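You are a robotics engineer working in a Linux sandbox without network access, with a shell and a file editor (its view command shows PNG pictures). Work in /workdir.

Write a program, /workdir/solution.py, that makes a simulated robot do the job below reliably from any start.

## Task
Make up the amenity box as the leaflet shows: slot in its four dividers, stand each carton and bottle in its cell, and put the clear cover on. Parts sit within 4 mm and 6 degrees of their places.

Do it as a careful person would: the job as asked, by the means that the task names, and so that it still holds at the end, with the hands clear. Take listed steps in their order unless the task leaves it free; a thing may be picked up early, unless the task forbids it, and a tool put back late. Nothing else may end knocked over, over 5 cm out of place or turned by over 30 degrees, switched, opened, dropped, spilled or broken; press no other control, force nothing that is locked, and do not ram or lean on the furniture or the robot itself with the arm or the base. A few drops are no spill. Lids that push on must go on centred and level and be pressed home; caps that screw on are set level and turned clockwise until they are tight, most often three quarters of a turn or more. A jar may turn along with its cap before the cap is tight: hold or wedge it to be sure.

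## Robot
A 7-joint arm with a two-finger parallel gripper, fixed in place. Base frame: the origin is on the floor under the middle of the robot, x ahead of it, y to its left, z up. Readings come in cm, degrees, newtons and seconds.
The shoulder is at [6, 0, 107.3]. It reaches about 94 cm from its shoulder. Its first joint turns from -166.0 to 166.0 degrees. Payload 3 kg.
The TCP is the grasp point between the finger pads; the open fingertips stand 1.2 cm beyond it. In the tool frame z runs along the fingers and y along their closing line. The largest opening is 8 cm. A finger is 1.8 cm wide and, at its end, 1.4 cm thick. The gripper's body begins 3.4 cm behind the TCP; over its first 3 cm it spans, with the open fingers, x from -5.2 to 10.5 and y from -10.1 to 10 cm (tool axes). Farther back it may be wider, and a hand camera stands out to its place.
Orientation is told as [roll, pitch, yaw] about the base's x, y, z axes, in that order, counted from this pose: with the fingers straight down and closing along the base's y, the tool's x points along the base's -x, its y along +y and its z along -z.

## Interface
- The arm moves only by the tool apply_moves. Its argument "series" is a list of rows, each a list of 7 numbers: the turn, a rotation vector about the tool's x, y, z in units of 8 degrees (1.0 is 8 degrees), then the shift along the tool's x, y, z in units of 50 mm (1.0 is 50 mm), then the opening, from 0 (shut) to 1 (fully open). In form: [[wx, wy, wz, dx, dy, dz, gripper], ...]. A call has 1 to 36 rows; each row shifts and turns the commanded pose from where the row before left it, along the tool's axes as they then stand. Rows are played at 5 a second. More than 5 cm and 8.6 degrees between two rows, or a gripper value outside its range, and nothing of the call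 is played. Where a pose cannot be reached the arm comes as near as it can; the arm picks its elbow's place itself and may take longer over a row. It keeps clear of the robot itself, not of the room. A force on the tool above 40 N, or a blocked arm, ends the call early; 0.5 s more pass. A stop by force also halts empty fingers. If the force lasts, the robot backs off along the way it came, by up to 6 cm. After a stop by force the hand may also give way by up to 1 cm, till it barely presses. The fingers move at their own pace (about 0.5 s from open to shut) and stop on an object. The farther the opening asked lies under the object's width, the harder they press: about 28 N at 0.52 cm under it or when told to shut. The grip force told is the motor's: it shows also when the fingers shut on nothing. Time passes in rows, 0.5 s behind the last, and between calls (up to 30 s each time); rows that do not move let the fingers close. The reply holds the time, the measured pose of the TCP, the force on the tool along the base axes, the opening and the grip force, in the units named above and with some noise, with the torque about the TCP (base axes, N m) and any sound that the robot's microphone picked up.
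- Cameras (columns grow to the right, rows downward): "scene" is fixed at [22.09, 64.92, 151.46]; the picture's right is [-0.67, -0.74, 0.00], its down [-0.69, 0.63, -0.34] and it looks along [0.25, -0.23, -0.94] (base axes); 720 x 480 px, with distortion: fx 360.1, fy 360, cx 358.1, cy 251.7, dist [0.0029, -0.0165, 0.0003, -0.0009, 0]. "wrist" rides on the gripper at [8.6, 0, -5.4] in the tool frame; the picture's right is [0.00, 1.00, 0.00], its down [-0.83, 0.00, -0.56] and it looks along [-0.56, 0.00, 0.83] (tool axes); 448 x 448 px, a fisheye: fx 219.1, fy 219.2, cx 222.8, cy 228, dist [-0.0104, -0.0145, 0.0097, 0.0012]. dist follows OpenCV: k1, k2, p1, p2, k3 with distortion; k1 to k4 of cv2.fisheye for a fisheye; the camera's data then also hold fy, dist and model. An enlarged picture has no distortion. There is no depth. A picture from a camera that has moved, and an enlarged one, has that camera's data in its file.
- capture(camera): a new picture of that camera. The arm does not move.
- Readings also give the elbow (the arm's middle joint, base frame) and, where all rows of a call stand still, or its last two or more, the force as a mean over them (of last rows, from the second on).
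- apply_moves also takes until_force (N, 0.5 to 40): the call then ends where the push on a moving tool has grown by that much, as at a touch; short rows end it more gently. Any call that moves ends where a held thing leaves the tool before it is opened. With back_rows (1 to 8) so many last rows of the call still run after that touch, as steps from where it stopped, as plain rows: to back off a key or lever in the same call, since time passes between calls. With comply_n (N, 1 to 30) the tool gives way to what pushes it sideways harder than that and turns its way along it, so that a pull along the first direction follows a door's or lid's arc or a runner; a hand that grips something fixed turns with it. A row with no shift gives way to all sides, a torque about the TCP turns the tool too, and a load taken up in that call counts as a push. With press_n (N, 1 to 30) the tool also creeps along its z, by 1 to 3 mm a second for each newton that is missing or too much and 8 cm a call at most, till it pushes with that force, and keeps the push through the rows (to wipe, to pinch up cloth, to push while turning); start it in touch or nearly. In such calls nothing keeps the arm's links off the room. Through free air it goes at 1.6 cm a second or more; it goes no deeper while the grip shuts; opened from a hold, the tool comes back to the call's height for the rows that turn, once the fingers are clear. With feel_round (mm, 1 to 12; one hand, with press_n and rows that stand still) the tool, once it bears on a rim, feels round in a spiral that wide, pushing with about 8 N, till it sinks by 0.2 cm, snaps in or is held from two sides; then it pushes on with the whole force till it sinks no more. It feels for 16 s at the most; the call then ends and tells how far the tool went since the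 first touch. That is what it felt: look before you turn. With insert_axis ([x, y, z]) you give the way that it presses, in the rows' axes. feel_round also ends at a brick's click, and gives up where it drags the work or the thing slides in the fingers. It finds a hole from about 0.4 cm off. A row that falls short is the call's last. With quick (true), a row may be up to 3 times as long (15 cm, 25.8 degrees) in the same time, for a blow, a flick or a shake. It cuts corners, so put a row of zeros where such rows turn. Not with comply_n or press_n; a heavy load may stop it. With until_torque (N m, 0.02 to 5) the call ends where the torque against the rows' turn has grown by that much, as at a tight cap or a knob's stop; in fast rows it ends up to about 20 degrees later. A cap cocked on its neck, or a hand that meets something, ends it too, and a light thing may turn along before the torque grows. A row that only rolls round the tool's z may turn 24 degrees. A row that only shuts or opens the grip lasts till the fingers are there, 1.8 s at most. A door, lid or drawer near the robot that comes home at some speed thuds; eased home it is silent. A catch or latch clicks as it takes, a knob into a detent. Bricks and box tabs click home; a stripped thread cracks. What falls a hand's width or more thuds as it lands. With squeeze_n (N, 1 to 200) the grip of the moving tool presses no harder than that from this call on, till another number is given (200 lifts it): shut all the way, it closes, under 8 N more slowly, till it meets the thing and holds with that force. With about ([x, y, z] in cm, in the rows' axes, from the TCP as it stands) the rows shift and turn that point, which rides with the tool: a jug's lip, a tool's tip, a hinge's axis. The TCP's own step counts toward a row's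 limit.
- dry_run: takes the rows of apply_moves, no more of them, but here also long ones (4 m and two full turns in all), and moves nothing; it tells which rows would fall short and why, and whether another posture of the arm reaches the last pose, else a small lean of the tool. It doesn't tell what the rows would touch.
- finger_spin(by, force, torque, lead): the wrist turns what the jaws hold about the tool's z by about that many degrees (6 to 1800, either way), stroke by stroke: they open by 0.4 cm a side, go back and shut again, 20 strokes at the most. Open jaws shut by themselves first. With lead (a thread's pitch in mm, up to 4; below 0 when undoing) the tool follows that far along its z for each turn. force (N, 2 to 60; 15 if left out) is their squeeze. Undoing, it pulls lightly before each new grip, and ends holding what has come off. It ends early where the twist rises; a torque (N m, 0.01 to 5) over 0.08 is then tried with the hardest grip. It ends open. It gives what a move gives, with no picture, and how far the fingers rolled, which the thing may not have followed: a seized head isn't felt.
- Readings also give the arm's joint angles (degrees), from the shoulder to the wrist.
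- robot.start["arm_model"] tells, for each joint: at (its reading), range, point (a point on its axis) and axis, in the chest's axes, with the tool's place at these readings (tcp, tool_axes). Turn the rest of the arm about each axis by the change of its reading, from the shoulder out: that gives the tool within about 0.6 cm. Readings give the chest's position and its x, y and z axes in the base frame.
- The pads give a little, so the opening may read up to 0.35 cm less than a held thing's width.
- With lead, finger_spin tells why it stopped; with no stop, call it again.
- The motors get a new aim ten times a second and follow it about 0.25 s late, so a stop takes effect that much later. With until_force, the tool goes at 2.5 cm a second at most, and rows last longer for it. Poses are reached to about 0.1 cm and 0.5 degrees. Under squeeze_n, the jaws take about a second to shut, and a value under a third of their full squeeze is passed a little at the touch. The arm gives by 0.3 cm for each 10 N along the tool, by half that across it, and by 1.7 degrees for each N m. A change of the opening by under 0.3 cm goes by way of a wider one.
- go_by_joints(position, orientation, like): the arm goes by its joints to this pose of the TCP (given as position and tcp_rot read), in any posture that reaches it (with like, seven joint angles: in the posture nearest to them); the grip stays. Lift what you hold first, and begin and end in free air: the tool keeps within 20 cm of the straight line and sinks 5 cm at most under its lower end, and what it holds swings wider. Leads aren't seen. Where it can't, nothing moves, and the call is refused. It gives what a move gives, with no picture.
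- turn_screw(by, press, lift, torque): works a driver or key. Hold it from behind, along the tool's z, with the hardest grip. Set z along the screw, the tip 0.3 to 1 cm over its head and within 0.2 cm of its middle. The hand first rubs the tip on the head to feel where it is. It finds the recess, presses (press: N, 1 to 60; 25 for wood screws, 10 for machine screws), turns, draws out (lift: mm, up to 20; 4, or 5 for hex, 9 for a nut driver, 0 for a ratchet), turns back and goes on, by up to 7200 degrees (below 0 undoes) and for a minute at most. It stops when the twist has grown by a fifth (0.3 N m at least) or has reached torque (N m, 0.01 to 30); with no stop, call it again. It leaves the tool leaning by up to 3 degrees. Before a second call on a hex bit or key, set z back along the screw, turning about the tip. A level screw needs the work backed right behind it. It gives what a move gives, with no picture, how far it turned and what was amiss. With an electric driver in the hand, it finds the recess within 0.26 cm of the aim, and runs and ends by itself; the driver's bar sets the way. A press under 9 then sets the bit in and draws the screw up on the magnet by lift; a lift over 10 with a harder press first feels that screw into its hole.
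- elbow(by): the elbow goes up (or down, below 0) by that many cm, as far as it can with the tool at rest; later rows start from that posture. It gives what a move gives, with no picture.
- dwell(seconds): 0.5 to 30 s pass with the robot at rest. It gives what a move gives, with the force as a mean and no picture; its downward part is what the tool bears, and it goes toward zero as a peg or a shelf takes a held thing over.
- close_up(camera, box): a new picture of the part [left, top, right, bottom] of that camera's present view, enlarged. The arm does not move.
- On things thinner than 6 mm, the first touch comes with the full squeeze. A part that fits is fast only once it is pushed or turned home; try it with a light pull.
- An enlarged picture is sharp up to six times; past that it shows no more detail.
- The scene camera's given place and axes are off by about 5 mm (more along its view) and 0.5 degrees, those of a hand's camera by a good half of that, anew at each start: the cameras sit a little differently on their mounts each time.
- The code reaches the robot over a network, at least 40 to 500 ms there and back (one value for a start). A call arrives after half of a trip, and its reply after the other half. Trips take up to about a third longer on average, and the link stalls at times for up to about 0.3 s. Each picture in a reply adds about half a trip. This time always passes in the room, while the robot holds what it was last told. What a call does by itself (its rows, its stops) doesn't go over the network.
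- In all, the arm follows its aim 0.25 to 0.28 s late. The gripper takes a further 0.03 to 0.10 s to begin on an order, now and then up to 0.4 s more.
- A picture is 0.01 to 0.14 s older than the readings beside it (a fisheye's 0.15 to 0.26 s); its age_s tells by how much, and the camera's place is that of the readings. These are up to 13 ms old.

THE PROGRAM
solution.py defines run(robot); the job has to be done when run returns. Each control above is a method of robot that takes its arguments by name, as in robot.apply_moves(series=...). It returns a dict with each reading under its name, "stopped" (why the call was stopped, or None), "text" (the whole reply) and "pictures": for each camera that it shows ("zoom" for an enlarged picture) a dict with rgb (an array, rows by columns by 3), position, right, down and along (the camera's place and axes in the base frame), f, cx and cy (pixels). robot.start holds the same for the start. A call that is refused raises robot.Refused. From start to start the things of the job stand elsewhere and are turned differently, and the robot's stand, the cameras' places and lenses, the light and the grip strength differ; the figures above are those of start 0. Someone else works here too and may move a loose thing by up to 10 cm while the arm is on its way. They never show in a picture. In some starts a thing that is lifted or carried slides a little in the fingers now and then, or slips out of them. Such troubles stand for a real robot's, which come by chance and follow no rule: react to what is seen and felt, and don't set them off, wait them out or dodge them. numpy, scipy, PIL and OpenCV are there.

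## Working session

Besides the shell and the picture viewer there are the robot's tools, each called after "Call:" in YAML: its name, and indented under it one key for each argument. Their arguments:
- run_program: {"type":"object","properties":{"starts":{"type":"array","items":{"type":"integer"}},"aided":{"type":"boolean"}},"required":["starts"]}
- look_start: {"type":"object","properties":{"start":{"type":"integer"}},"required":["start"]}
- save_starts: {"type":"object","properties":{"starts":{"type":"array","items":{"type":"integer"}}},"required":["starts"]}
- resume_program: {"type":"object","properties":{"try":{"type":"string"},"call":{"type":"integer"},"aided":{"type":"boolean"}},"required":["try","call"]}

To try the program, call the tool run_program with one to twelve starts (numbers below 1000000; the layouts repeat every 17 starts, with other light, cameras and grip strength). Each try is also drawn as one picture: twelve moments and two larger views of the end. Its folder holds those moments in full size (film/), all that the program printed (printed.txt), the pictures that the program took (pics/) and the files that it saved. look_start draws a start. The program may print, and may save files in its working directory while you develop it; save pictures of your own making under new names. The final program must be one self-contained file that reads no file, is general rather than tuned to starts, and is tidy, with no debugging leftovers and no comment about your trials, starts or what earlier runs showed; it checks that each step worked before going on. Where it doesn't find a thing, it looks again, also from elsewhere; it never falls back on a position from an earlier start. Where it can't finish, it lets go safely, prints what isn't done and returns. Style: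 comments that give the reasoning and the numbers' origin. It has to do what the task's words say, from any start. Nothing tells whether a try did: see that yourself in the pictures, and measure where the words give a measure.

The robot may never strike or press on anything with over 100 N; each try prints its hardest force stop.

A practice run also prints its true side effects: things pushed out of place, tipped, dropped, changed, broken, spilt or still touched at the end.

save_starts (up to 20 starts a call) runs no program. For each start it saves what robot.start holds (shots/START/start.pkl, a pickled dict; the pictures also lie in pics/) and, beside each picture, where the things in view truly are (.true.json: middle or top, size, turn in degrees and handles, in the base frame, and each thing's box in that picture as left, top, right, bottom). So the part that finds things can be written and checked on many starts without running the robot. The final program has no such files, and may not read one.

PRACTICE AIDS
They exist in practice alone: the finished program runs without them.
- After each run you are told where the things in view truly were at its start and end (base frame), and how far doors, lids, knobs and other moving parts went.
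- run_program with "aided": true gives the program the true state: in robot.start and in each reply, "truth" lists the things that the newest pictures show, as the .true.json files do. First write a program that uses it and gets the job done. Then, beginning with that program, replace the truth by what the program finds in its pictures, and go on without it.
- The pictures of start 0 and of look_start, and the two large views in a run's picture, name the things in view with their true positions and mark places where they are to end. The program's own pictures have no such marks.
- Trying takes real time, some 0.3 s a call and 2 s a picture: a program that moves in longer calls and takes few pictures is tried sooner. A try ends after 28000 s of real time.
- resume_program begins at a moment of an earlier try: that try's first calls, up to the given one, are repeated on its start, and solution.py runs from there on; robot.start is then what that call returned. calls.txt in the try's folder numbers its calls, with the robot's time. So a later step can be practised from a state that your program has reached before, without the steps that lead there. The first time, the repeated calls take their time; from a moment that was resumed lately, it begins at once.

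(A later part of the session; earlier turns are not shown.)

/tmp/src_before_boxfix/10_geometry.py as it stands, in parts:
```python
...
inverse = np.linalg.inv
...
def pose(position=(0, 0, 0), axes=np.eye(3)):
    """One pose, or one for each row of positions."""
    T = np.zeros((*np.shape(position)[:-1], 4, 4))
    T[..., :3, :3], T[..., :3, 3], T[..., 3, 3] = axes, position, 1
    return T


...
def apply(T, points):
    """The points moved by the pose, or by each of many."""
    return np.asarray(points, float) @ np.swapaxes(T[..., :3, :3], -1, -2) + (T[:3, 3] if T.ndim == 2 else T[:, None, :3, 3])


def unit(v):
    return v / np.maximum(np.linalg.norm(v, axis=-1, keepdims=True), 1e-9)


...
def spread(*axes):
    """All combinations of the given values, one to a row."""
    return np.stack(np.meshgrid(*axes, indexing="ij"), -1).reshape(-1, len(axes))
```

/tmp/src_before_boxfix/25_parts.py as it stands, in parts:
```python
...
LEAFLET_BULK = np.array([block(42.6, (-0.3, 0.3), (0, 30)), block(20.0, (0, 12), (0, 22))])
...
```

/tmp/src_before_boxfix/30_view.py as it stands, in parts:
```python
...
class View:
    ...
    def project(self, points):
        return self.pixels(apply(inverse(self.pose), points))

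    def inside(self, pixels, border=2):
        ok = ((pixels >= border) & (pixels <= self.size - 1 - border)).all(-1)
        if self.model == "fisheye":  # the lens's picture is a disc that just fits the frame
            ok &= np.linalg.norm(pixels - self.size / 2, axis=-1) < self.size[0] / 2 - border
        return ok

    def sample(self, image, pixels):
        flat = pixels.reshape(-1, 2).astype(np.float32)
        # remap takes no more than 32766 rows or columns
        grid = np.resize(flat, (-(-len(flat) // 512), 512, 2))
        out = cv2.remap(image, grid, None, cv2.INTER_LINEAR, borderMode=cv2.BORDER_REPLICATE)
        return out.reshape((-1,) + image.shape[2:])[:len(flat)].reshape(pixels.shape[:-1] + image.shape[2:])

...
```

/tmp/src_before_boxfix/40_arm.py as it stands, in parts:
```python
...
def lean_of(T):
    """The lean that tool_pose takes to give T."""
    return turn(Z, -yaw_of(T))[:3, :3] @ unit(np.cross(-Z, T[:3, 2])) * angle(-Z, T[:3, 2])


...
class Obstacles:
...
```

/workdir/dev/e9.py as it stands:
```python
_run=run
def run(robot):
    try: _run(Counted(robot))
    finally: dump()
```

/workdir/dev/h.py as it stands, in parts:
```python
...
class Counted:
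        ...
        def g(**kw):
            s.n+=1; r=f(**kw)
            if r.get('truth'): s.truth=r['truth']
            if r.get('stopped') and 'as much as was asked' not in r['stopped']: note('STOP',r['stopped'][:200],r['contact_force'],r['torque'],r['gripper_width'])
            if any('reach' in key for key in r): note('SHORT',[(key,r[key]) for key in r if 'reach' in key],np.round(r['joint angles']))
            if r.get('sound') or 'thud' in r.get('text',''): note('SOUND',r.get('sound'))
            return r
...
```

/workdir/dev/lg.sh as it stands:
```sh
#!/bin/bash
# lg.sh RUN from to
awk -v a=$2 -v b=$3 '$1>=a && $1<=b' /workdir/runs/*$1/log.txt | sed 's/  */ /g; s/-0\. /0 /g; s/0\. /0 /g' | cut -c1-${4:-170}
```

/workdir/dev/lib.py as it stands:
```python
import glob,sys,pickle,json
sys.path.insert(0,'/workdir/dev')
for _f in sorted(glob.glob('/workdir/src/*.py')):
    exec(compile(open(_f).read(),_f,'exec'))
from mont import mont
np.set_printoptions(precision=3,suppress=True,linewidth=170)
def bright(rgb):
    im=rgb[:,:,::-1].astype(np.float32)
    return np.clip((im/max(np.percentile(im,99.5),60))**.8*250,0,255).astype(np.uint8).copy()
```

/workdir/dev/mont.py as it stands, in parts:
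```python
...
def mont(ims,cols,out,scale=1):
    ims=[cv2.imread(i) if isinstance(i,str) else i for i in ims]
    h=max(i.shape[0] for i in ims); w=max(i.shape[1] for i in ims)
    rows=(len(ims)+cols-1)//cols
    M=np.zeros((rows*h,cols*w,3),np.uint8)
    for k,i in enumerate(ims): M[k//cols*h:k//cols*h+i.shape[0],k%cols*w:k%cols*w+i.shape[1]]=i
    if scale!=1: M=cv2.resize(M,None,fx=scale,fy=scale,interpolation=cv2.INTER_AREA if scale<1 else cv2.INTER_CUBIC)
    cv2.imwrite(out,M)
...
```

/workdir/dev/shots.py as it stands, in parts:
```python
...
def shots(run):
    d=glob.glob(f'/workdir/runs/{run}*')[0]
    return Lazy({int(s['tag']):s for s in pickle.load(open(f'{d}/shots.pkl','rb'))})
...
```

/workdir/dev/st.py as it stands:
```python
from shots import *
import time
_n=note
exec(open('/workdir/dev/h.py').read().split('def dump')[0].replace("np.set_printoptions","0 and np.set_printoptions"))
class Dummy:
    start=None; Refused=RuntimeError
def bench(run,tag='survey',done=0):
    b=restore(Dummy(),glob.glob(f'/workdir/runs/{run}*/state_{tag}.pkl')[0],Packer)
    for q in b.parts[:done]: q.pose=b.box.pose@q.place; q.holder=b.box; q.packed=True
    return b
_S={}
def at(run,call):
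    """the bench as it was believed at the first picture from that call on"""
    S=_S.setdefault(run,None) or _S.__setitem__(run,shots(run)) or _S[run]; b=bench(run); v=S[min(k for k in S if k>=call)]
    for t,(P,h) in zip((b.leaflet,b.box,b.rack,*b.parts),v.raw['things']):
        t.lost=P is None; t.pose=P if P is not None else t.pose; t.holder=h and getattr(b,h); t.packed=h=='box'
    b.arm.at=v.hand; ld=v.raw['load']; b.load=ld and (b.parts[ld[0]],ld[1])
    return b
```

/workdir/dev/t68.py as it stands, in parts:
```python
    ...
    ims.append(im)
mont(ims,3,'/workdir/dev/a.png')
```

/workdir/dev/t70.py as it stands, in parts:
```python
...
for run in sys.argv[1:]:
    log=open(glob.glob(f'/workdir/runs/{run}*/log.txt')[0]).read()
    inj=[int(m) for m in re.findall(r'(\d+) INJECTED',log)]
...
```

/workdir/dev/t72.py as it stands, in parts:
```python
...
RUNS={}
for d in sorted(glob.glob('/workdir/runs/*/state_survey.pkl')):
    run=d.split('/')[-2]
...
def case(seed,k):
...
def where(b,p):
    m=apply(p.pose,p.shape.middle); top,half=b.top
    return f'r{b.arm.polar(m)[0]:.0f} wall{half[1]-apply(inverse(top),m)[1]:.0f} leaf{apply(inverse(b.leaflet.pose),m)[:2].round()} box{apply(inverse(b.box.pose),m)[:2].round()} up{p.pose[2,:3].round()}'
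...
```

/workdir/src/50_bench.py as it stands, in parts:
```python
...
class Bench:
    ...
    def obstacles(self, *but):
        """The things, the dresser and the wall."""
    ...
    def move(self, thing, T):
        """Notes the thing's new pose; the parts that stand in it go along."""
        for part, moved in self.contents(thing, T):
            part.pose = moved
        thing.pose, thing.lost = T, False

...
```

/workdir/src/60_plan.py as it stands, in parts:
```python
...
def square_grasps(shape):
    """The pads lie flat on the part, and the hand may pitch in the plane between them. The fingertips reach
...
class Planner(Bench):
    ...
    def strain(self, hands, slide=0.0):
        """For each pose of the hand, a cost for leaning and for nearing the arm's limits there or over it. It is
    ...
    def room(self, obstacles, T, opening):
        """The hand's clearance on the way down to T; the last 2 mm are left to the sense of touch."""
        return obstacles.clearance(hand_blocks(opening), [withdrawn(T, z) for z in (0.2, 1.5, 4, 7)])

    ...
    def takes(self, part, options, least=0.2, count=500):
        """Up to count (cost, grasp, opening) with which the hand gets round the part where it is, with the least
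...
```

```bash
cd /workdir/dev; cat > t73.py <<'E'
from t72 import *
for seed,k in ((4,9),(80,9),(1,8),(3,9)):
    run,b,p=case(seed,k); G=square_grasps(p.shape); H=p.pose@np.array([g.tool for g in G]); s=b.strain(H)
    P(seed,where(b,p),'axis in leaflet frame',(inverse(b.leaflet.pose)@p.pose)[:3,2].round(2),len(G),np.isfinite(s).sum())
    ok=np.flatnonzero(np.isfinite(s))
    lf=Obstacles([(LEAFLET_BULK,b.leaflet.pose)]); ob=b.obstacles(p,b.leaflet)
    rows=[(min(a,c),a,c,G[i].span,*lean_of(H[i])[:2]) for i in ok for a,c in [(b.room(lf,H[i],G[i].span+.7),b.room(ob,H[i],G[i].span+.7))]]
    P(np.array(sorted(rows,reverse=True)[:5]).round(2)); P(len(b.takes(p,G)))
E
python3 t73.py
```

```text
4 r75 wall19 leaf[12. -7.] box[15.  5.] up[1. 0. 0.] axis in leaflet frame [-0.99 -0.16 -0.04] 2208 135
[[ -0.17   0.    -0.17   2.1   15.    -0.  ]
 [ -0.17   0.    -0.17   2.1  -15.     0.  ]
 [ -0.2   -0.2   -0.18   2.1   15.    -0.  ]
 [ -0.2   -0.2   -0.18   2.1  -15.     0.  ]
 [ -0.43  -0.43   0.24   2.66  15.    -0.  ]]
0
80 r70 wall18 leaf[10. -6.] box[8. 9.] up[1. 0. 0.] axis in leaflet frame [-0.86 -0.5  -0.13] 2208 107
[[ -0.41   0.38  -0.41   5.9    0.   -15.  ]
 [ -0.46  -0.46  -0.26   5.9    0.    -5.  ]
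 [ -0.47  -0.17  -0.47   5.9    0.    -8.  ]
 [ -0.51  -0.26  -0.51   5.9    0.    -7.  ]
 [ -0.52  -0.52  -0.37   5.9   -0.    -7.  ]]
0
1 r76 wall17 leaf[ 9. -5.] box[2. 8.] up[1. 0. 0.] axis in leaflet frame [ 0.87 -0.47 -0.13] 2208 112
[[ -1.06  -1.06  -0.97   5.9    0.   -10.  ]
 [ -1.12  -1.12  -0.57   5.9    0.    -8.  ]
 [ -1.15  -1.15  -0.9    5.9    0.   -10.  ]
 [ -1.21  -1.21  -0.55   5.9    0.    -7.  ]
 [ -1.25  -1.21  -1.25   5.9    0.    22.  ]]
0
3 r91 wall11 leaf[38.  0.] box[35. 12.] up[1. 0. 0.] axis in leaflet frame [-0.94  0.34  0.09] 2208 0
[]
0
```

```bash
cd /workdir/dev; cat > t74.py <<'E'
from st import *
import builtins; P=builtins.print
RUNS={}
for d in sorted(glob.glob('/workdir/runs/*/state_survey.pkl')):
    run=d.split('/')[-2]
    if run>'032': RUNS[int(run.split('start')[1])%17]=run
ims=[]
for lay in (0,1,3,4,6,2):
    run=RUNS[lay]; b=bench(run); S=shots(run); best=None
    g=spread(np.linspace(29.7,0,424),np.linspace(-21,21,600)); pts=apply(b.leaflet.pose,np.c_[g[:,1],0*g[:,0],g[:,0]])
    acc=np.zeros((len(pts),3),np.float32); sc=np.zeros(len(pts))
    for k in sorted(S)[:60]:
        v=S[k]; px=v.project(pts); cam=apply(inverse(v.pose),pts)
        ok=v.inside(px)&(v.sample(v.free,px)>0.5)&(cam[:,2]>0)
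        d=np.linalg.norm(cam,axis=1); cs=np.abs(unit(pts-v.pose[:3,3])@b.leaflet.pose[:3,1])
        s=ok*min(v.focal[0],900)/d*cs; w=s>sc; acc[w]=v.sample(v.rgb.astype(np.float32),px)[w]; sc[w]=s[w]
    im=bright(acc.reshape(424,600,3).astype(np.uint8)); cv2.putText(im,str(lay),(5,25),0,0.9,(0,0,255),2); ims.append(im)
mont(ims,2,'/workdir/dev/a.png')
E
python3 t74.py
```

```text
(no output)
```

View /workdir/dev/a.png

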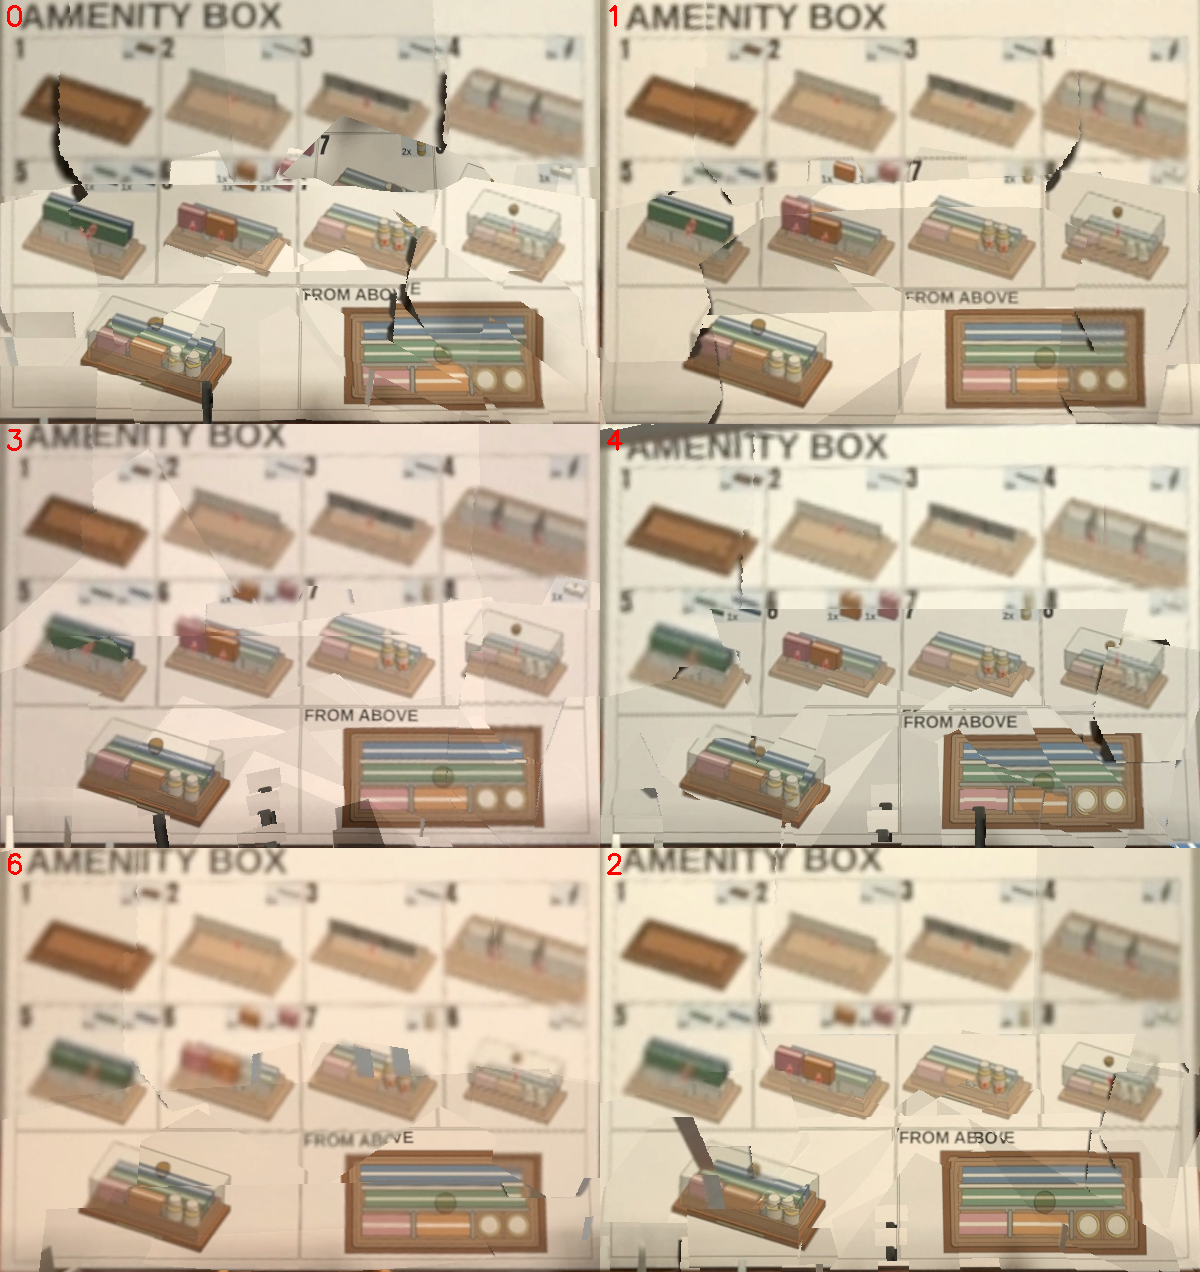

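```bash
cd /workdir; python3 - <<'E'
s=open('src/10_geometry.py').read()
doc='''"""Makes up the amenity box: four dividers, four cartons, two bottles and the clear cover, in the leaflet's order.

Everything is found with the wrist camera: roughly by colour, then exactly by fitting the edges of a model to
enlarged pictures. The slots and cells leave about 1 mm of play, so the camera's seat on the hand is measured
first, and the box and the part in the hand are measured again, in the same pictures, just before each insertion.

The job is a loop that takes the next step from whatever state things are in: find a thing that is lost, carry on
with the part in the hand, check a part that has gone in, or plan a new move. A part that slips, is moved or does
not sit right therefore needs no routine of its own: it counts as lost, is found again, and is regrasped till it
stands upright.
"""

'''
if not s.startswith('"""'): open('src/10_geometry.py','w').write(doc+s)
E
dev/build.sh dev/h.py dev/e9.py
```

```text
(no output)
```

Call:
run_program:
  starts: [300,301,302,303,304,305,306,307,308,309,310,311]
  aided: true

```text
start 300: the program ran to its end; ended at 602 s after 354 calls; force stops 0; side effects: none; picture: runs/044_start300/film.png
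truly, at the start (base frame, cm): amenity box middle [48.6, 50.4, 81.7], turned -152.0 degrees; plain long divider middle [34.9, 65.4, 82.2], turned 50.0 degrees; grooved long divider middle [37.7, 63.1, 82.2], turned 50.0 degrees; short divider middle [37.0, 57.1, 82.2], turned 50.0 degrees; short divider middle [43.4, 64.8, 82.2], turned 50.0 degrees; dental kit carton middle [79.4, 41.9, 82.0], turned -135.0 degrees; dental kit carton middle [63.0, 34.0, 82.0], turned 61.0 degrees; shower cap carton middle [68.5, 26.4, 82.3], turned 68.0 degrees; sewing kit carton middle [86.8, 21.7, 82.3], turned -50.0 degrees; lotion bottle middle [56.5, 40.0, 82.9], turned 118.0 degrees; lotion bottle middle [80.5, 17.8, 82.9], turned -108.0 degrees; clear cover middle [26.5, 72.3, 84.4], turned 49.0 degrees
truly, at the end (base frame, cm): amenity box middle [48.7, 50.3, 81.7], turned -152.0 degrees; plain long divider middle [49.5, 48.7, 82.8], turned 28.0 degrees; grooved long divider middle [48.2, 51.0, 82.8], turned -152.0 degrees; short divider middle [50.7, 54.1, 82.8], turned 118.0 degrees; short divider middle [44.8, 50.9, 82.8], turned 118.0 degrees; dental kit carton middle [50.2, 47.7, 83.2], turned -151.0 degrees; dental kit carton middle [48.9, 49.8, 83.2], turned 28.0 degrees; shower cap carton middle [53.3, 55.6, 83.5], turned 29.0 degrees; sewing kit carton middle [47.7, 52.6, 83.5], turned 28.0 degrees; lotion bottle middle [43.3, 50.2, 84.1], turned 87.0 degrees; lotion bottle middle [40.3, 48.5, 84.1], turned -95.0 degrees; clear cover middle [48.7, 50.4, 85.6], turned 29.0 degrees; divider rack middle [37.4, 63.3, 80.8], turned -40.0 degrees; leaflet middle [65.3, 63.9, 94.3], turned -45.0 degrees
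truly, parts that move: top amenity cupboard drawer slides from 0 (shut) to 308 (open) mm: 0 at the start, 0 to 0 on the way, 0 at the end; left amenity cupboard door turns from 0 (shut) to 108 (open) degrees: 0 at the start, 0 to 0 on the way, 0 at the end; middle amenity cupboard drawer slides from 0 (shut) to 308 (open) mm: 0 at the start, 0 to 0 on the way, 0 at the end
354 The box is made up.

start 301: the program ran to its end; ended at 735 s after 376 calls; force stops 0; side effects: none; picture: runs/044_start301/film.png
truly, at the start (base frame, cm): amenity box middle [48.2, -43.3, 81.7], turned 76.0 degrees; plain long divider middle [66.2, -27.5, 82.2], turned -44.0 degrees; grooved long divider middle [63.7, -30.1, 82.2], turned -44.0 degrees; short divider middle [57.8, -29.1, 82.2], turned -44.0 degrees; short divider middle [65.0, -36.0, 82.2], turned -44.0 degrees; dental kit carton middle [38.5, -56.2, 82.0], turned -45.0 degrees; dental kit carton middle [32.4, -84.2, 82.0], turned -128.0 degrees; shower cap carton middle [16.9, -72.5, 82.3], turned -41.0 degrees; sewing kit carton middle [34.9, -64.5, 82.3], turned -84.0 degrees; lotion bottle middle [29.1, -75.0, 82.9], turned 67.0 degrees; lotion bottle middle [20.6, -57.9, 82.9], turned 84.0 degrees; clear cover middle [75.7, -24.4, 84.4], turned -47.0 degrees; divider rack middle [63.8, -30.0, 80.8], turned -134.0 degrees
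truly, at the end (base frame, cm): amenity box middle [48.2, -43.3, 81.7], turned 76.0 degrees; plain long divider middle [46.6, -42.9, 82.8], turned 76.0 degrees; grooved long divider middle [49.1, -43.6, 82.8], turned 76.0 degrees; short divider middle [51.4, -41.0, 82.8], turned -14.0 degrees; dental kit carton middle [45.3, -42.5, 83.2], turned 76.0 degrees; dental kit carton middle [47.8, -43.2, 83.2], turned 76.0 degrees; shower cap carton middle [48.9, -50.5, 83.5], turned 75.0 degrees; sewing kit carton middle [50.5, -44.3, 83.5], turned 77.0 degrees; lotion bottle middle [52.5, -36.1, 84.1], turned 128.0 degrees; lotion bottle middle [51.6, -39.4, 84.1], turned 161.0 degrees; clear cover middle [48.3, -43.4, 85.6], turned -104.0 degrees; divider rack middle [63.9, -29.9, 80.8], turned -134.0 degrees; leaflet middle [63.9, -58.2, 94.3], turned -135.0 degrees
truly, parts that move: top amenity cupboard drawer slides from 0 (shut) to 308 (open) mm: 0 at the start, 0 to 0 on the way, 0 at the end; left amenity cupboard door turns from 0 (shut) to 108 (open) degrees: 0 at the start, 0 to 0 on the way, 0 at the end; middle amenity cupboard drawer slides from 0 (shut) to 308 (open) mm: 0 at the start, 0 to 0 on the way, 0 at the end
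376 The box is made up.

start 302: the program ran to its end; ended at 747 s after 375 calls; force stops 0; side effects: none; picture: runs/044_start302/film.png
truly, at the start (base frame, cm): amenity box middle [41.5, 48.2, 81.7], turned -43.0 degrees; plain long divider middle [23.0, 60.7, 82.2], turned 45.0 degrees; grooved long divider middle [25.6, 58.1, 82.2], turned 45.0 degrees; short divider middle [24.5, 52.2, 82.2], turned 45.0 degrees; short divider middle [31.5, 59.3, 82.2], turned 45.0 degrees; dental kit carton middle [53.5, 28.8, 82.0], turned 135.0 degrees; dental kit carton middle [79.1, 24.6, 82.0], turned 38.0 degrees; shower cap carton middle [32.2, 41.6, 82.3], turned 116.0 degrees; sewing kit carton middle [63.0, 40.3, 82.3], turned 43.0 degrees; lotion bottle middle [49.4, 24.2, 82.9], turned 89.0 degrees; lotion bottle middle [42.1, 30.6, 82.9], turned 109.0 degrees; clear cover middle [19.0, 72.3, 84.4], turned -132.0 degrees; leaflet middle [51.3, 64.3, 94.3], turned -42.0 degrees; divider rack middle [25.5, 58.2, 80.8], turned -45.0 degrees
truly, at the end (base frame, cm): amenity box middle [41.2, 47.9, 81.7], turned -43.0 degrees; plain long divider middle [42.4, 49.1, 82.8], turned 137.0 degrees; grooved long divider middle [40.6, 47.2, 82.8], turned -43.0 degrees; short divider middle [36.9, 48.6, 82.8], turned 46.0 degrees; short divider middle [41.7, 43.9, 82.8], turned 46.0 degrees; dental kit carton middle [43.2, 50.1, 83.2], turned 137.0 degrees; dental kit carton middle [41.6, 48.3, 83.2], turned 137.0 degrees; shower cap carton middle [34.7, 50.6, 83.5], turned 136.0 degrees; sewing kit carton middle [39.4, 46.3, 83.5], turned 137.0 degrees; lotion bottle middle [45.4, 40.3, 84.1], turned 106.0 degrees; lotion bottle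 middle [43.1, 42.6, 84.1], turned 129.0 degrees; clear cover middle [41.3, 47.9, 85.6], turned 137.0 degrees; leaflet middle [51.3, 64.3, 94.3], turned -42.0 degrees; divider rack middle [25.6, 58.1, 80.8], turned -45.0 degrees
truly, parts that move: top amenity cupboard drawer slides from 0 (shut) to 308 (open) mm: 0 at the start, 0 to 0 on the way, 0 at the end; left amenity cupboard door turns from 0 (shut) to 108 (open) degrees: 0 at the start, 0 to 0 on the way, 0 at the end; middle amenity cupboard drawer slides from 0 (shut) to 308 (open) mm: 0 at the start, 0 to 0 on the way, 0 at the end
81 Setback: the grooved long divider slipped out of the fingers
375 The box is made up.

start 303: the program ran to its end; ended at 644 s after 366 calls; force stops 0; side effects: none; picture: runs/044_start303/film.png
truly, at the start (base frame, cm): amenity box middle [42.3, 55.7, 81.7], turned 58.0 degrees; plain long divider middle [27.5, 71.3, 82.2], turned 32.0 degrees; grooved long divider middle [29.5, 68.2, 82.2], turned 32.0 degrees; short divider middle [27.0, 62.7, 82.2], turned 32.0 degrees; short divider middle [35.5, 68.0, 82.2], turned 32.0 degrees; dental kit carton middle [53.2, 49.8, 82.0], turned 40.0 degrees; dental kit carton middle [58.2, 46.6, 82.0], turned 46.0 degrees; shower cap carton middle [69.6, 24.8, 82.3], turned -102.0 degrees; sewing kit carton middle [64.5, 40.6, 82.3], turned -142.0 degrees; lotion bottle middle [58.9, 31.9, 82.9], turned -79.0 degrees; lotion bottle middle [72.9, 43.5, 82.9], turned -175.0 degrees; clear cover middle [19.4, 84.6, 84.4], turned 46.0 degrees
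truly, at the end (base frame, cm): amenity box middle [42.3, 55.7, 81.7], turned 58.0 degrees; plain long divider middle [40.8, 56.6, 82.8], turned 58.0 degrees; grooved long divider middle [43.1, 55.2, 82.8], turned 58.0 degrees; short divider middle [42.5, 51.3, 82.8], turned 149.0 degrees; dental kit carton middle [39.9, 57.3, 83.2], turned 58.0 degrees; dental kit carton middle [41.9, 56.0, 83.2], turned 57.0 degrees; shower cap carton middle [40.8, 48.7, 83.5], turned -122.0 degrees; sewing kit carton middle [44.2, 54.1, 83.5], turned -122.0 degrees; lotion bottle middle [46.9, 58.4, 84.1], turned -66.0 degrees; lotion bottle middle [48.8, 61.2, 84.1], turned -161.0 degrees; clear cover middle [42.2, 55.6, 85.6], turned 58.0 degrees; divider rack middle [29.4, 68.3, 80.8], turned -58.0 degrees; leaflet middle [53.0, 76.0, 94.3], turned -45.0 degrees
truly, parts that move: top amenity cupboard drawer slides from 0 (shut) to 308 (open) mm: 0 at the start, 0 to 0 on the way, 0 at the end; left amenity cupboard door turns from 0 (shut) to 108 (open) degrees: 0 at the start, 0 to 0 on the way, 0 at the end; middle amenity cupboard drawer slides from 0 (shut) to 308 (open) mm: 0 at the start, 0 to 0 on the way, 0 at the end
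366 The box is made up.

start 304: the program ran to its end; ended at 602 s after 346 calls; force stops 0; side effects: none; picture: runs/044_start304/film.png
truly, at the start (base frame, cm): amenity box middle [38.6, 52.4, 81.7], turned -41.0 degrees; plain long divider middle [24.7, 70.0, 82.2], turned 45.0 degrees; grooved long divider middle [27.3, 67.4, 82.2], turned 45.0 degrees; short divider middle [26.2, 61.5, 82.2], turned 45.0 degrees; short divider middle [33.2, 68.6, 82.2], turned 45.0 degrees; dental kit carton middle [52.7, 43.3, 82.0], turned 47.0 degrees; dental kit carton middle [65.5, 24.5, 82.0], turned -135.0 degrees; shower cap carton middle [68.0, 16.6, 82.3], turned -105.0 degrees; sewing kit carton middle [73.9, 36.6, 82.3], turned -78.0 degrees; lotion bottle middle [64.4, 46.2, 82.9], turned 111.0 degrees; lotion bottle middle [35.7, 41.4, 82.9], turned 163.0 degrees; clear cover middle [15.0, 74.8, 84.4], turned 42.0 degrees; leaflet middle [52.4, 70.1, 94.3], turned -44.0 degrees; divider rack middle [27.2, 67.5, 80.8], turned -45.0 degrees
truly, at the end (base frame, cm): amenity box middle [38.6, 52.4, 81.7], turned -41.0 degrees; plain long divider middle [39.8, 53.8, 82.8], turned -41.0 degrees; grooved long divider middle [38.1, 51.8, 82.8], turned -41.0 degrees; short divider middle [34.3, 52.9, 82.8], turned 48.0 degrees; short divider middle [39.3, 48.5, 82.8], turned 48.0 degrees; dental kit carton middle [40.5, 54.8, 83.2], turned 140.0 degrees; dental kit carton middle [39.0, 52.8, 83.2], turned -41.0 degrees; shower cap carton middle [32.0, 54.9, 83.5], turned -40.0 degrees; sewing kit carton middle [36.8, 50.7, 83.5], turned -41.0 degrees; lotion bottle middle [43.1, 45.2, 84.1], turned 116.0 degrees; lotion bottle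 middle [40.8, 47.2, 84.1], turned 167.0 degrees; clear cover middle [38.6, 52.5, 85.6], turned -41.0 degrees; divider rack middle [27.1, 67.6, 80.8], turned -45.0 degrees; leaflet middle [52.4, 70.1, 94.3], turned -44.0 degrees
truly, parts that move: top amenity cupboard drawer slides from 0 (shut) to 308 (open) mm: 0 at the start, 0 to 0 on the way, 0 at the end; left amenity cupboard door turns from 0 (shut) to 108 (open) degrees: 0 at the start, 0 to 0 on the way, 0 at the end
346 The box is made up.

start 305: the program ran to its end; ended at 656 s after 396 calls; force stops 0; side effects: none; picture: runs/044_start305/film.png
truly, at the start (base frame, cm): amenity box middle [44.7, 59.2, 81.7], turned 135.0 degrees; plain long divider middle [23.1, 74.8, 82.2], turned 39.0 degrees; grooved long divider middle [25.4, 71.9, 82.2], turned 39.0 degrees; short divider middle [23.6, 66.2, 82.2], turned 39.0 degrees; short divider middle [31.4, 72.4, 82.2], turned 39.0 degrees; dental kit carton middle [37.7, 49.3, 82.0], turned 118.0 degrees; dental kit carton middle [55.6, 44.9, 82.0], turned 34.0 degrees; shower cap carton middle [72.8, 54.0, 82.3], turned 99.0 degrees; sewing kit carton middle [59.3, 34.0, 82.3], turned -3.0 degrees; lotion bottle middle [70.7, 39.4, 82.9], turned 90.0 degrees; lotion bottle middle [67.6, 31.2, 82.9], turned -180.0 degrees; clear cover middle [15.8, 82.2, 84.4], turned 49.0 degrees; divider rack middle [25.3, 72.0, 80.8], turned -51.0 degrees; leaflet middle [54.7, 74.5, 94.3], turned -45.0 degrees
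truly, at the end (base frame, cm): amenity box middle [44.6, 59.2, 81.7], turned 135.0 degrees; plain long divider middle [43.3, 57.9, 82.8], turned 135.0 degrees; grooved long divider middle [45.2, 59.7, 82.8], turned 135.0 degrees; short divider middle [49.0, 58.3, 82.8], turned 46.0 degrees; short divider middle [44.2, 63.1, 82.8], turned 45.0 degrees; dental kit carton middle [42.5, 57.0, 83.2], turned 135.0 degrees; dental kit carton middle [44.2, 58.9, 83.2], turned 135.0 degrees; shower cap carton middle [51.2, 56.1, 83.5], turned 135.0 degrees; sewing kit carton middle [46.7, 60.7, 83.5], turned 135.0 degrees; lotion bottle middle [40.7, 66.6, 84.1], turned 120.0 degrees; lotion bottle middle [43.0, 64.4, 84.1], turned -150.0 degrees; clear cover middle [44.7, 59.2, 85.6], turned -45.0 degrees; divider rack middle [25.4, 72.0, 80.8], turned -52.0 degrees; leaflet middle [54.7, 74.5, 94.3], turned -45.0 degrees
truly, parts that move: top amenity cupboard drawer slides from 0 (shut) to 308 (open) mm: 0 at the start, 0 to 0 on the way, 0 at the end; left amenity cupboard door turns from 0 (shut) to 108 (open) degrees: 0 at the start, 0 to 0 on the way, 0 at the end; middle amenity cupboard drawer slides from 0 (shut) to 308 (open) mm: 0 at the start, 0 to 0 on the way, 0 at the end
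275 Setback: the sewing kit slipped out of the fingers
396 The box is made up.

start 306: the program ran to its end; ended at 713 s after 355 calls; force stops 0; side effects: none; picture: runs/044_start306/film.png
truly, at the start (base frame, cm): amenity box middle [53.2, 53.0, 81.7], turned -43.0 degrees; plain long divider middle [34.6, 66.4, 82.2], turned 46.0 degrees; grooved long divider middle [37.2, 63.9, 82.2], turned 46.0 degrees; short divider middle [36.2, 58.0, 82.2], turned 46.0 degrees; short divider middle [43.1, 65.1, 82.2], turned 46.0 degrees; dental kit carton middle [60.5, 35.9, 82.0], turned -144.0 degrees; dental kit carton middle [44.1, 46.0, 82.0], turned -36.0 degrees; shower cap carton middle [62.6, 24.4, 82.3], turned -132.0 degrees; sewing kit carton middle [76.3, 22.6, 82.3], turned -163.0 degrees; lotion bottle middle [79.7, 14.8, 82.9], turned -46.0 degrees; lotion bottle middle [70.8, 14.5, 82.9], turned -97.0 degrees; clear cover middle [29.8, 73.7, 84.4], turned 46.0 degrees
truly, at the end (base frame, cm): amenity box middle [51.8, 51.5, 81.7], turned -43.0 degrees; plain long divider middle [53.0, 52.8, 82.8], turned 137.0 degrees; grooved long divider middle [51.2, 50.9, 82.8], turned -43.0 degrees; short divider middle [47.5, 52.2, 82.8], turned 46.0 degrees; short divider middle [52.4, 47.6, 82.8], turned 46.0 degrees; dental kit carton middle [53.7, 53.7, 83.2], turned -43.0 degrees; dental kit carton middle [52.0, 51.9, 83.2], turned -43.0 degrees; shower cap carton middle [45.1, 54.3, 83.5], turned -44.0 degrees; sewing kit carton middle [49.9, 49.8, 83.5], turned -43.0 degrees; lotion bottle middle [53.6, 46.4, 84.1], turned 1.0 degrees; lotion bottle middle [56.0, 44.1, 84.1], turned -65.0 degrees; clear cover middle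 [51.7, 51.6, 85.6], turned -43.0 degrees; divider rack middle [37.1, 64.0, 80.8], turned -44.0 degrees; leaflet middle [66.7, 63.4, 94.3], turned -45.0 degrees
truly, parts that move: top amenity cupboard drawer slides from 0 (shut) to 308 (open) mm: 0 at the start, 0 to 0 on the way, 0 at the end; left amenity cupboard door turns from 0 (shut) to 108 (open) degrees: 0 at the start, 0 to 0 on the way, 0 at the end
355 The box is made up.

start 307: the program ran to its end; ended at 748 s after 384 calls; force stops 0; side effects: none; picture: runs/044_start307/film.png
truly, at the start (base frame, cm): amenity box middle [50.1, 48.5, 81.7], turned -32.0 degrees; plain long divider middle [34.3, 65.2, 82.2], turned 47.0 degrees; grooved long divider middle [37.0, 62.8, 82.2], turned 47.0 degrees; short divider middle [36.1, 56.8, 82.2], turned 47.0 degrees; short divider middle [42.8, 64.2, 82.2], turned 47.0 degrees; dental kit carton middle [89.4, 36.5, 82.0], turned -43.0 degrees; dental kit carton middle [66.2, 32.5, 82.0], turned 50.0 degrees; shower cap carton middle [87.9, 28.5, 82.3], turned -171.0 degrees; sewing kit carton middle [73.8, 30.9, 82.3], turned 27.0 degrees; lotion bottle middle [76.2, 21.8, 82.9], turned -40.0 degrees; lotion bottle middle [74.8, 13.7, 82.9], turned -19.0 degrees; clear cover middle [25.8, 70.9, 84.4], turned 42.0 degrees
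truly, at the end (base frame, cm): amenity box middle [50.1, 48.4, 81.7], turned -32.0 degrees; plain long divider middle [51.1, 49.9, 82.8], turned -32.0 degrees; grooved long divider middle [49.7, 47.7, 82.8], turned -32.0 degrees; short divider middle [45.8, 48.3, 82.8], turned 57.0 degrees; short divider middle [51.4, 44.7, 82.8], turned 57.0 degrees; dental kit carton middle [88.0, 35.3, 80.9], turned -46.0 degrees; dental kit carton middle [50.3, 48.8, 83.2], turned 148.0 degrees; shower cap carton middle [43.2, 49.9, 83.5], turned -33.0 degrees; sewing kit carton middle [48.7, 46.5, 83.5], turned 148.0 degrees; lotion bottle middle [55.7, 42.0, 84.1], turned 3.0 degrees; lotion bottle middle [52.9, 43.7, 84.1], turned 38.0 degrees; clear cover middle [25.8, 70.9, 84.4], turned 42.0 degrees; divider rack middle [37.0, 62.8, 80.8], turned -43.0 degrees; leaflet middle [66.0, 64.3, 94.3], turned -46.0 degrees
truly, parts that move: top amenity cupboard drawer slides from 0 (shut) to 308 (open) mm: 0 at the start, 0 to 0 on the way, 0 at the end; left amenity cupboard door turns from 0 (shut) to 108 (open) degrees: 0 at the start, 0 to 0 on the way, 0 at the end; middle amenity cupboard drawer slides from 0 (shut) to 308 (open) mm: 0 at the start, 0 to 0 on the way, 0 at the end
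195 Setback: the blue dental kit slipped out of the fingers
205 Setback: there is no way to take hold of the blue dental kit
384 Not in place: blue dental kit, cover.

start 308: the program ran to its end; ended at 579 s after 357 calls; force stops 0; side effects: none; picture: runs/044_start308/film.png
truly, at the start (base frame, cm): amenity box middle [58.3, 54.7, 81.7], turned -46.0 degrees; plain long divider middle [40.5, 68.1, 82.2], turned 44.0 degrees; grooved long divider middle [43.0, 65.5, 82.2], turned 44.0 degrees; short divider middle [41.7, 59.6, 82.2], turned 44.0 degrees; short divider middle [48.9, 66.6, 82.2], turned 44.0 degrees; dental kit carton middle [53.1, 39.5, 82.0], turned 129.0 degrees; dental kit carton middle [60.7, 39.3, 82.0], turned -45.0 degrees; shower cap carton middle [75.0, 24.1, 82.3], turned 138.0 degrees; sewing kit carton middle [82.3, 17.4, 82.3], turned -148.0 degrees; lotion bottle middle [67.1, 26.7, 82.9], turned -114.0 degrees; lotion bottle middle [66.9, 40.7, 82.9], turned -114.0 degrees; clear cover middle [30.2, 75.4, 84.4], turned 46.0 degrees
truly, at the end (base frame, cm): amenity box middle [56.3, 52.8, 81.7], turned -42.0 degrees; plain long divider middle [57.5, 54.1, 82.8], turned 138.0 degrees; grooved long divider middle [55.8, 52.2, 82.8], turned -42.0 degrees; short divider middle [52.0, 53.3, 82.8], turned 48.0 degrees; short divider middle [57.0, 48.9, 82.8], turned 48.0 degrees; dental kit carton middle [58.3, 55.0, 83.2], turned 139.0 degrees; dental kit carton middle [56.7, 53.1, 83.2], turned -42.0 degrees; shower cap carton middle [49.7, 55.3, 83.5], turned 138.0 degrees; sewing kit carton middle [54.5, 51.1, 83.5], turned -41.0 degrees; lotion bottle middle [58.4, 47.6, 84.1], turned -81.0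 degrees; lotion bottle middle [60.8, 45.4, 84.1], turned -96.0 degrees; clear cover middle [56.1, 52.9, 85.6], turned -42.0 degrees; divider rack middle [43.0, 65.5, 80.8], turned -46.0 degrees; leaflet middle [67.0, 69.1, 94.3], turned -45.0 degrees
truly, parts that move: top amenity cupboard drawer slides from 0 (shut) to 308 (open) mm: 0 at the start, 0 to 0 on the way, 0 at the end; left amenity cupboard door turns from 0 (shut) to 108 (open) degrees: 0 at the start, 0 to 0 on the way, 0 at the end
357 The box is made up.

start 309: the program ran to its end; ended at 668 s after 369 calls; force stops 0; side effects: none; picture: runs/044_start309/film.png
truly, at the start (base frame, cm): amenity box middle [43.4, 56.6, 81.7], turned 166.0 degrees; plain long divider middle [28.3, 73.5, 82.2], turned 45.0 degrees; grooved long divider middle [30.9, 71.0, 82.2], turned 45.0 degrees; short divider middle [29.7, 65.1, 82.2], turned 45.0 degrees; short divider middle [36.8, 72.1, 82.2], turned 45.0 degrees; dental kit carton middle [56.8, 43.1, 82.0], turned 36.0 degrees; dental kit carton middle [59.5, 26.3, 82.0], turned 137.0 degrees; shower cap carton middle [73.5, 22.5, 82.3], turned 66.0 degrees; sewing kit carton middle [74.6, 46.1, 82.3], turned -59.0 degrees; lotion bottle middle [80.4, 27.8, 82.9], turned -36.0 degrees; lotion bottle middle [61.8, 31.0, 82.9], turned -106.0 degrees; clear cover middle [21.5, 79.4, 84.4], turned 43.0 degrees
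truly, at the end (base frame, cm): amenity box middle [43.4, 56.5, 81.7], turned 165.0 degrees; plain long divider middle [43.0, 54.8, 82.8], turned 165.0 degrees; grooved long divider middle [43.7, 57.3, 82.8], turned 165.0 degrees; short divider middle [41.1, 59.7, 82.8], turned 76.0 degrees; dental kit carton middle [42.8, 53.7, 83.2], turned 165.0 degrees; dental kit carton middle [43.3, 56.0, 83.2], turned 166.0 degrees; shower cap carton middle [50.7, 57.3, 83.5], turned 166.0 degrees; sewing kit carton middle [44.4, 58.9, 83.5], turned 165.0 degrees; lotion bottle middle [36.3, 60.8, 84.1], turned 24.0 degrees; lotion bottle middle [39.4, 60.1, 84.1], turned -46.0 degrees; clear cover middle [43.5, 56.5, 85.6], turned -14.0 degrees; divider rack middle [30.7, 71.1, 80.8], turned -45.0 degrees; leaflet middle [57.0, 73.6, 94.3], turned -44.0 degrees
truly, parts that move: top amenity cupboard drawer slides from 0 (shut) to 308 (open) mm: 0 at the start, 0 to 0 on the way, 0 at the end; left amenity cupboard door turns from 0 (shut) to 108 (open) degrees: 0 at the start, 0 to 0 on the way, 0 at the end
369 The box is made up.

start 310: the program ran to its end; ended at 573 s after 347 calls; force stops 0; side effects: none; picture: runs/044_start310/film.png
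truly, at the start (base frame, cm): amenity box middle [53.2, 56.5, 81.7], turned -44.0 degrees; plain long divider middle [34.8, 71.8, 82.2], turned 41.0 degrees; grooved long divider middle [37.2, 69.0, 82.2], turned 41.0 degrees; short divider middle [35.7, 63.2, 82.2], turned 41.0 degrees; short divider middle [43.2, 69.8, 82.2], turned 41.0 degrees; dental kit carton middle [63.3, 45.6, 82.0], turned 45.0 degrees; dental kit carton middle [63.9, 37.4, 82.0], turned 34.0 degrees; shower cap carton middle [74.1, 31.1, 82.3], turned -7.0 degrees; sewing kit carton middle [79.9, 41.2, 82.3], turned -133.0 degrees; lotion bottle middle [63.8, 26.1, 82.9], turned 97.0 degrees; lotion bottle middle [85.0, 38.8, 82.9], turned 157.0 degrees; clear cover middle [35.4, 85.7, 84.4], turned 42.0 degrees
truly, at the end (base frame, cm): amenity box middle [53.2, 56.5, 81.7], turned -44.0 degrees; plain long divider middle [54.4, 57.8, 82.8], turned 136.0 degrees; grooved long divider middle [52.7, 55.9, 82.8], turned -44.0 degrees; short divider middle [48.8, 57.2, 82.8], turned 46.0 degrees; short divider middle [53.7, 52.6, 82.8], turned 45.0 degrees; dental kit carton middle [55.2, 58.7, 83.2], turned 136.0 degrees; dental kit carton middle [53.5, 56.8, 83.2], turned 136.0 degrees; shower cap carton middle [46.7, 59.3, 83.5], turned 136.0 degrees; sewing kit carton middle [51.3, 54.9, 83.5], turned -45.0 degrees; lotion bottle middle [55.0, 51.2, 84.1], turned 128.0 degrees; lotion bottle middle [57.4, 49.0, 84.1], turned -127.0 degrees; clear cover middle [53.2, 56.7, 85.6], turned -44.0 degrees; divider rack middle [37.1, 69.2, 80.8], turned -49.0 degrees; leaflet middle [64.8, 72.3, 94.3], turned -45.0 degrees
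truly, parts that move: top amenity cupboard drawer slides from 0 (shut) to 308 (open) mm: 0 at the start, 0 to 0 on the way, 0 at the end; left amenity cupboard door turns from 0 (shut) to 108 (open) degrees: 0 at the start, 0 to 0 on the way, 0 at the end; middle amenity cupboard drawer slides from 0 (shut) to 308 (open) mm: 0 at the start, 0 to 0 on the way, 0 at the end
347 The box is made up.

start 311: the program ran to its end; ended at 613 s after 356 calls; force stops 0; side effects: none; picture: runs/044_start311/film.png
truly, at the start (base frame, cm): amenity box middle [44.3, 54.4, 81.7], turned -45.0 degrees; plain long divider middle [23.5, 67.9, 82.2], turned 51.0 degrees; grooved long divider middle [26.3, 65.6, 82.2], turned 51.0 degrees; short divider middle [25.7, 59.6, 82.2], turned 51.0 degrees; short divider middle [32.1, 67.4, 82.2], turned 51.0 degrees; dental kit carton middle [43.4, 36.6, 82.0], turned -20.0 degrees; dental kit carton middle [62.3, 24.6, 82.0], turned 140.0 degrees; shower cap carton middle [33.0, 45.9, 82.3], turned -178.0 degrees; sewing kit carton middle [61.3, 16.9, 82.3], turned -20.0 degrees; lotion bottle middle [60.0, 46.9, 82.9], turned 58.0 degrees; lotion bottle middle [73.3, 25.5, 82.9], turned -90.0 degrees; clear cover middle [20.4, 78.4, 84.4], turned 43.0 degrees; divider rack middle [26.2, 65.7, 80.8], turned -39.0 degrees
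truly, at the end (base frame, cm): amenity box middle [42.6, 52.6, 81.7], turned -45.0 degrees; plain long divider middle [43.8, 53.8, 82.8], turned 135.0 degrees; grooved long divider middle [42.0, 52.0, 82.8], turned -45.0 degrees; short divider middle [38.2, 53.4, 82.8], turned 45.0 degrees; short divider middle [43.0, 48.7, 82.8], turned 45.0 degrees; dental kit carton middle [44.7, 54.6, 83.2], turned -45.0 degrees; dental kit carton middle [43.0, 53.0, 83.2], turned 135.0 degrees; shower cap carton middle [36.1, 55.5, 83.5], turned 135.0 degrees; sewing kit carton middle [40.7, 51.0, 83.5], turned 135.0 degrees; lotion bottle middle [46.6, 45.0, 84.1], turned 73.0 degrees; lotion bottle middle [44.4, 47.4, 84.1], turned -46.0 degrees; clear cover middle [42.5, 52.5, 85.6], turned -45.0 degrees; leaflet middle [54.9, 67.5, 94.3], turned -43.0 degrees; divider rack middle [26.2, 65.7, 80.8], turned -39.0 degrees
truly, parts that move: top amenity cupboard drawer slides from 0 (shut) to 308 (open) mm: 0 at the start, 0 to 0 on the way, 0 at the end; left amenity cupboard door turns from 0 (shut) to 108 (open) degrees: 0 at the start, 0 to 0 on the way, 0 at the end; middle amenity cupboard drawer slides from 0 (shut) to 308 (open) mm: 0 at the start, 0 to 0 on the way, 0 at the end
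356 The box is made up.
```

```bash
cd /workdir/dev; ./lg.sh 044_start307 175 206 200; python3 shots.py 044_start307 3 0.6 187 189 197 199 201 203
```

```text
 175 load 0.60 0.83 [ 1.5 0.7 2.4 -0.4 -0.8 0 ] [-0.3 0.6 5.2 0.1 -0.7 -0.1]
 177 set down [-0.7 -0.1 0.1] [-0.2 0.3 -0.4]
 187 locate sewing 0.67
 187 sup [110.]
 187 -> [68.6 25.3 2.3] [0 0 10.]
 187 MOVE blue dental kit [7.5 0.4 3.7] w2.7/4.5 [-28.9 4.2] [-28.9 4.2] None [0 0 1.]
 189 sight blue de 0.83 0.90 [ 0.7 -1. 0 0 0 0 ]
 193 closed 2.25 of 2.67
 194 STOP stopped in row 4: the held thing left the tool; the commanded pose is now the measured one [0.1, -0.2, 1.0] [-0.02, 0.01, -0.01] 1.81
 194 SLIP blue dental kit [89.2 36.5 0.5] 349.3
 195 ## Setback: the blue dental kit slipped out of the fingers
 205 locate blue de 0.41
 205 sup [220.]
 205 -> [88.1 35.3 0.9] [ 0 10 -0.]
 205 ## Setback: there is no way to take hold of the blue dental kit
```

View /workdir/runs/044_start307/film.png

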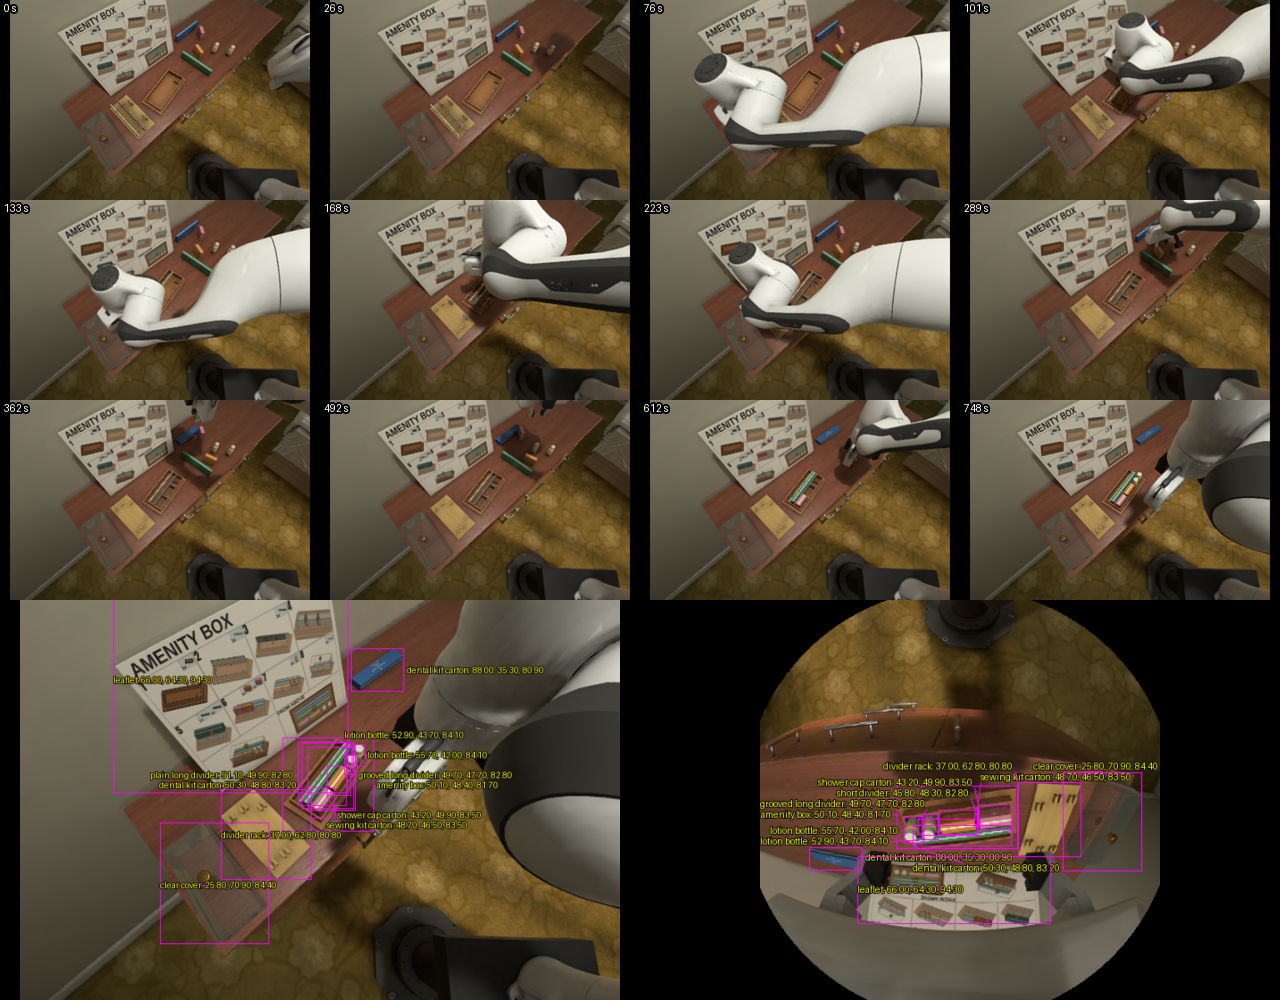

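```bash
cd /workdir/runs; grep -H -B1 -A1 "left the tool" */log.txt | grep -E "left the tool|SLIP|closed" | sed 's/stopped in row.*measured one//; s/\/log.txt//; s/  */ /g' | awk '/STOP/{print $1,$2,$NF}' | awk '{printf "%s%s:%s  ", substr($1,2,2), substr($1,10), $3}'; echo; grep -h -A3 "MOVE blue dental kit \[7" 0[34]*/log.txt | grep -E "MOVE|closed|squared|STOP" | cut -c1-110 | tail -30; grep -c squared 0[34]*/log.txt | grep -v ":0"
```

```text
2455::STOP  2455::STOP  2457::on  3069::on  3084::on  3084::STOP  3193::STOP  3193::STOP  3193::on  32116::STOP  32116::on  32116::on  33122::0.55  34136::0.02  34138::0.0  34138::0.02  35153::0.0  35153::0.0  35161::0.0  35169::0.01  35169::0.0  35169::0.01  42153::1.03  42153::0.0  42157::0.0  42157::0.0  43153::1.08  43153::0.0  43153::0.0  43202::0.01  43202::0.01  44305::0.02  44307::1.81  
    187 MOVE blue dental kit [7.5 0.4 3.7] w2.7/4.5 [-28.9   4.2] [-28.9   4.2] None [-0. -0.  1.]
    193 closed 2.25 of 2.67
    194 STOP stopped in row 4: the held thing left the tool; the commanded pose is now the measured one [0.1, 
033_start122/log.txt:1
033_start131/log.txt:1
034_start131/log.txt:1
034_start138/log.txt:1
035_start154/log.txt:1
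035_start159/log.txt:1
035_start165/log.txt:1
035_start169/log.txt:1
042_start284/log.txt:1
044_start301/log.txt:1
044_start305/log.txt:1
```

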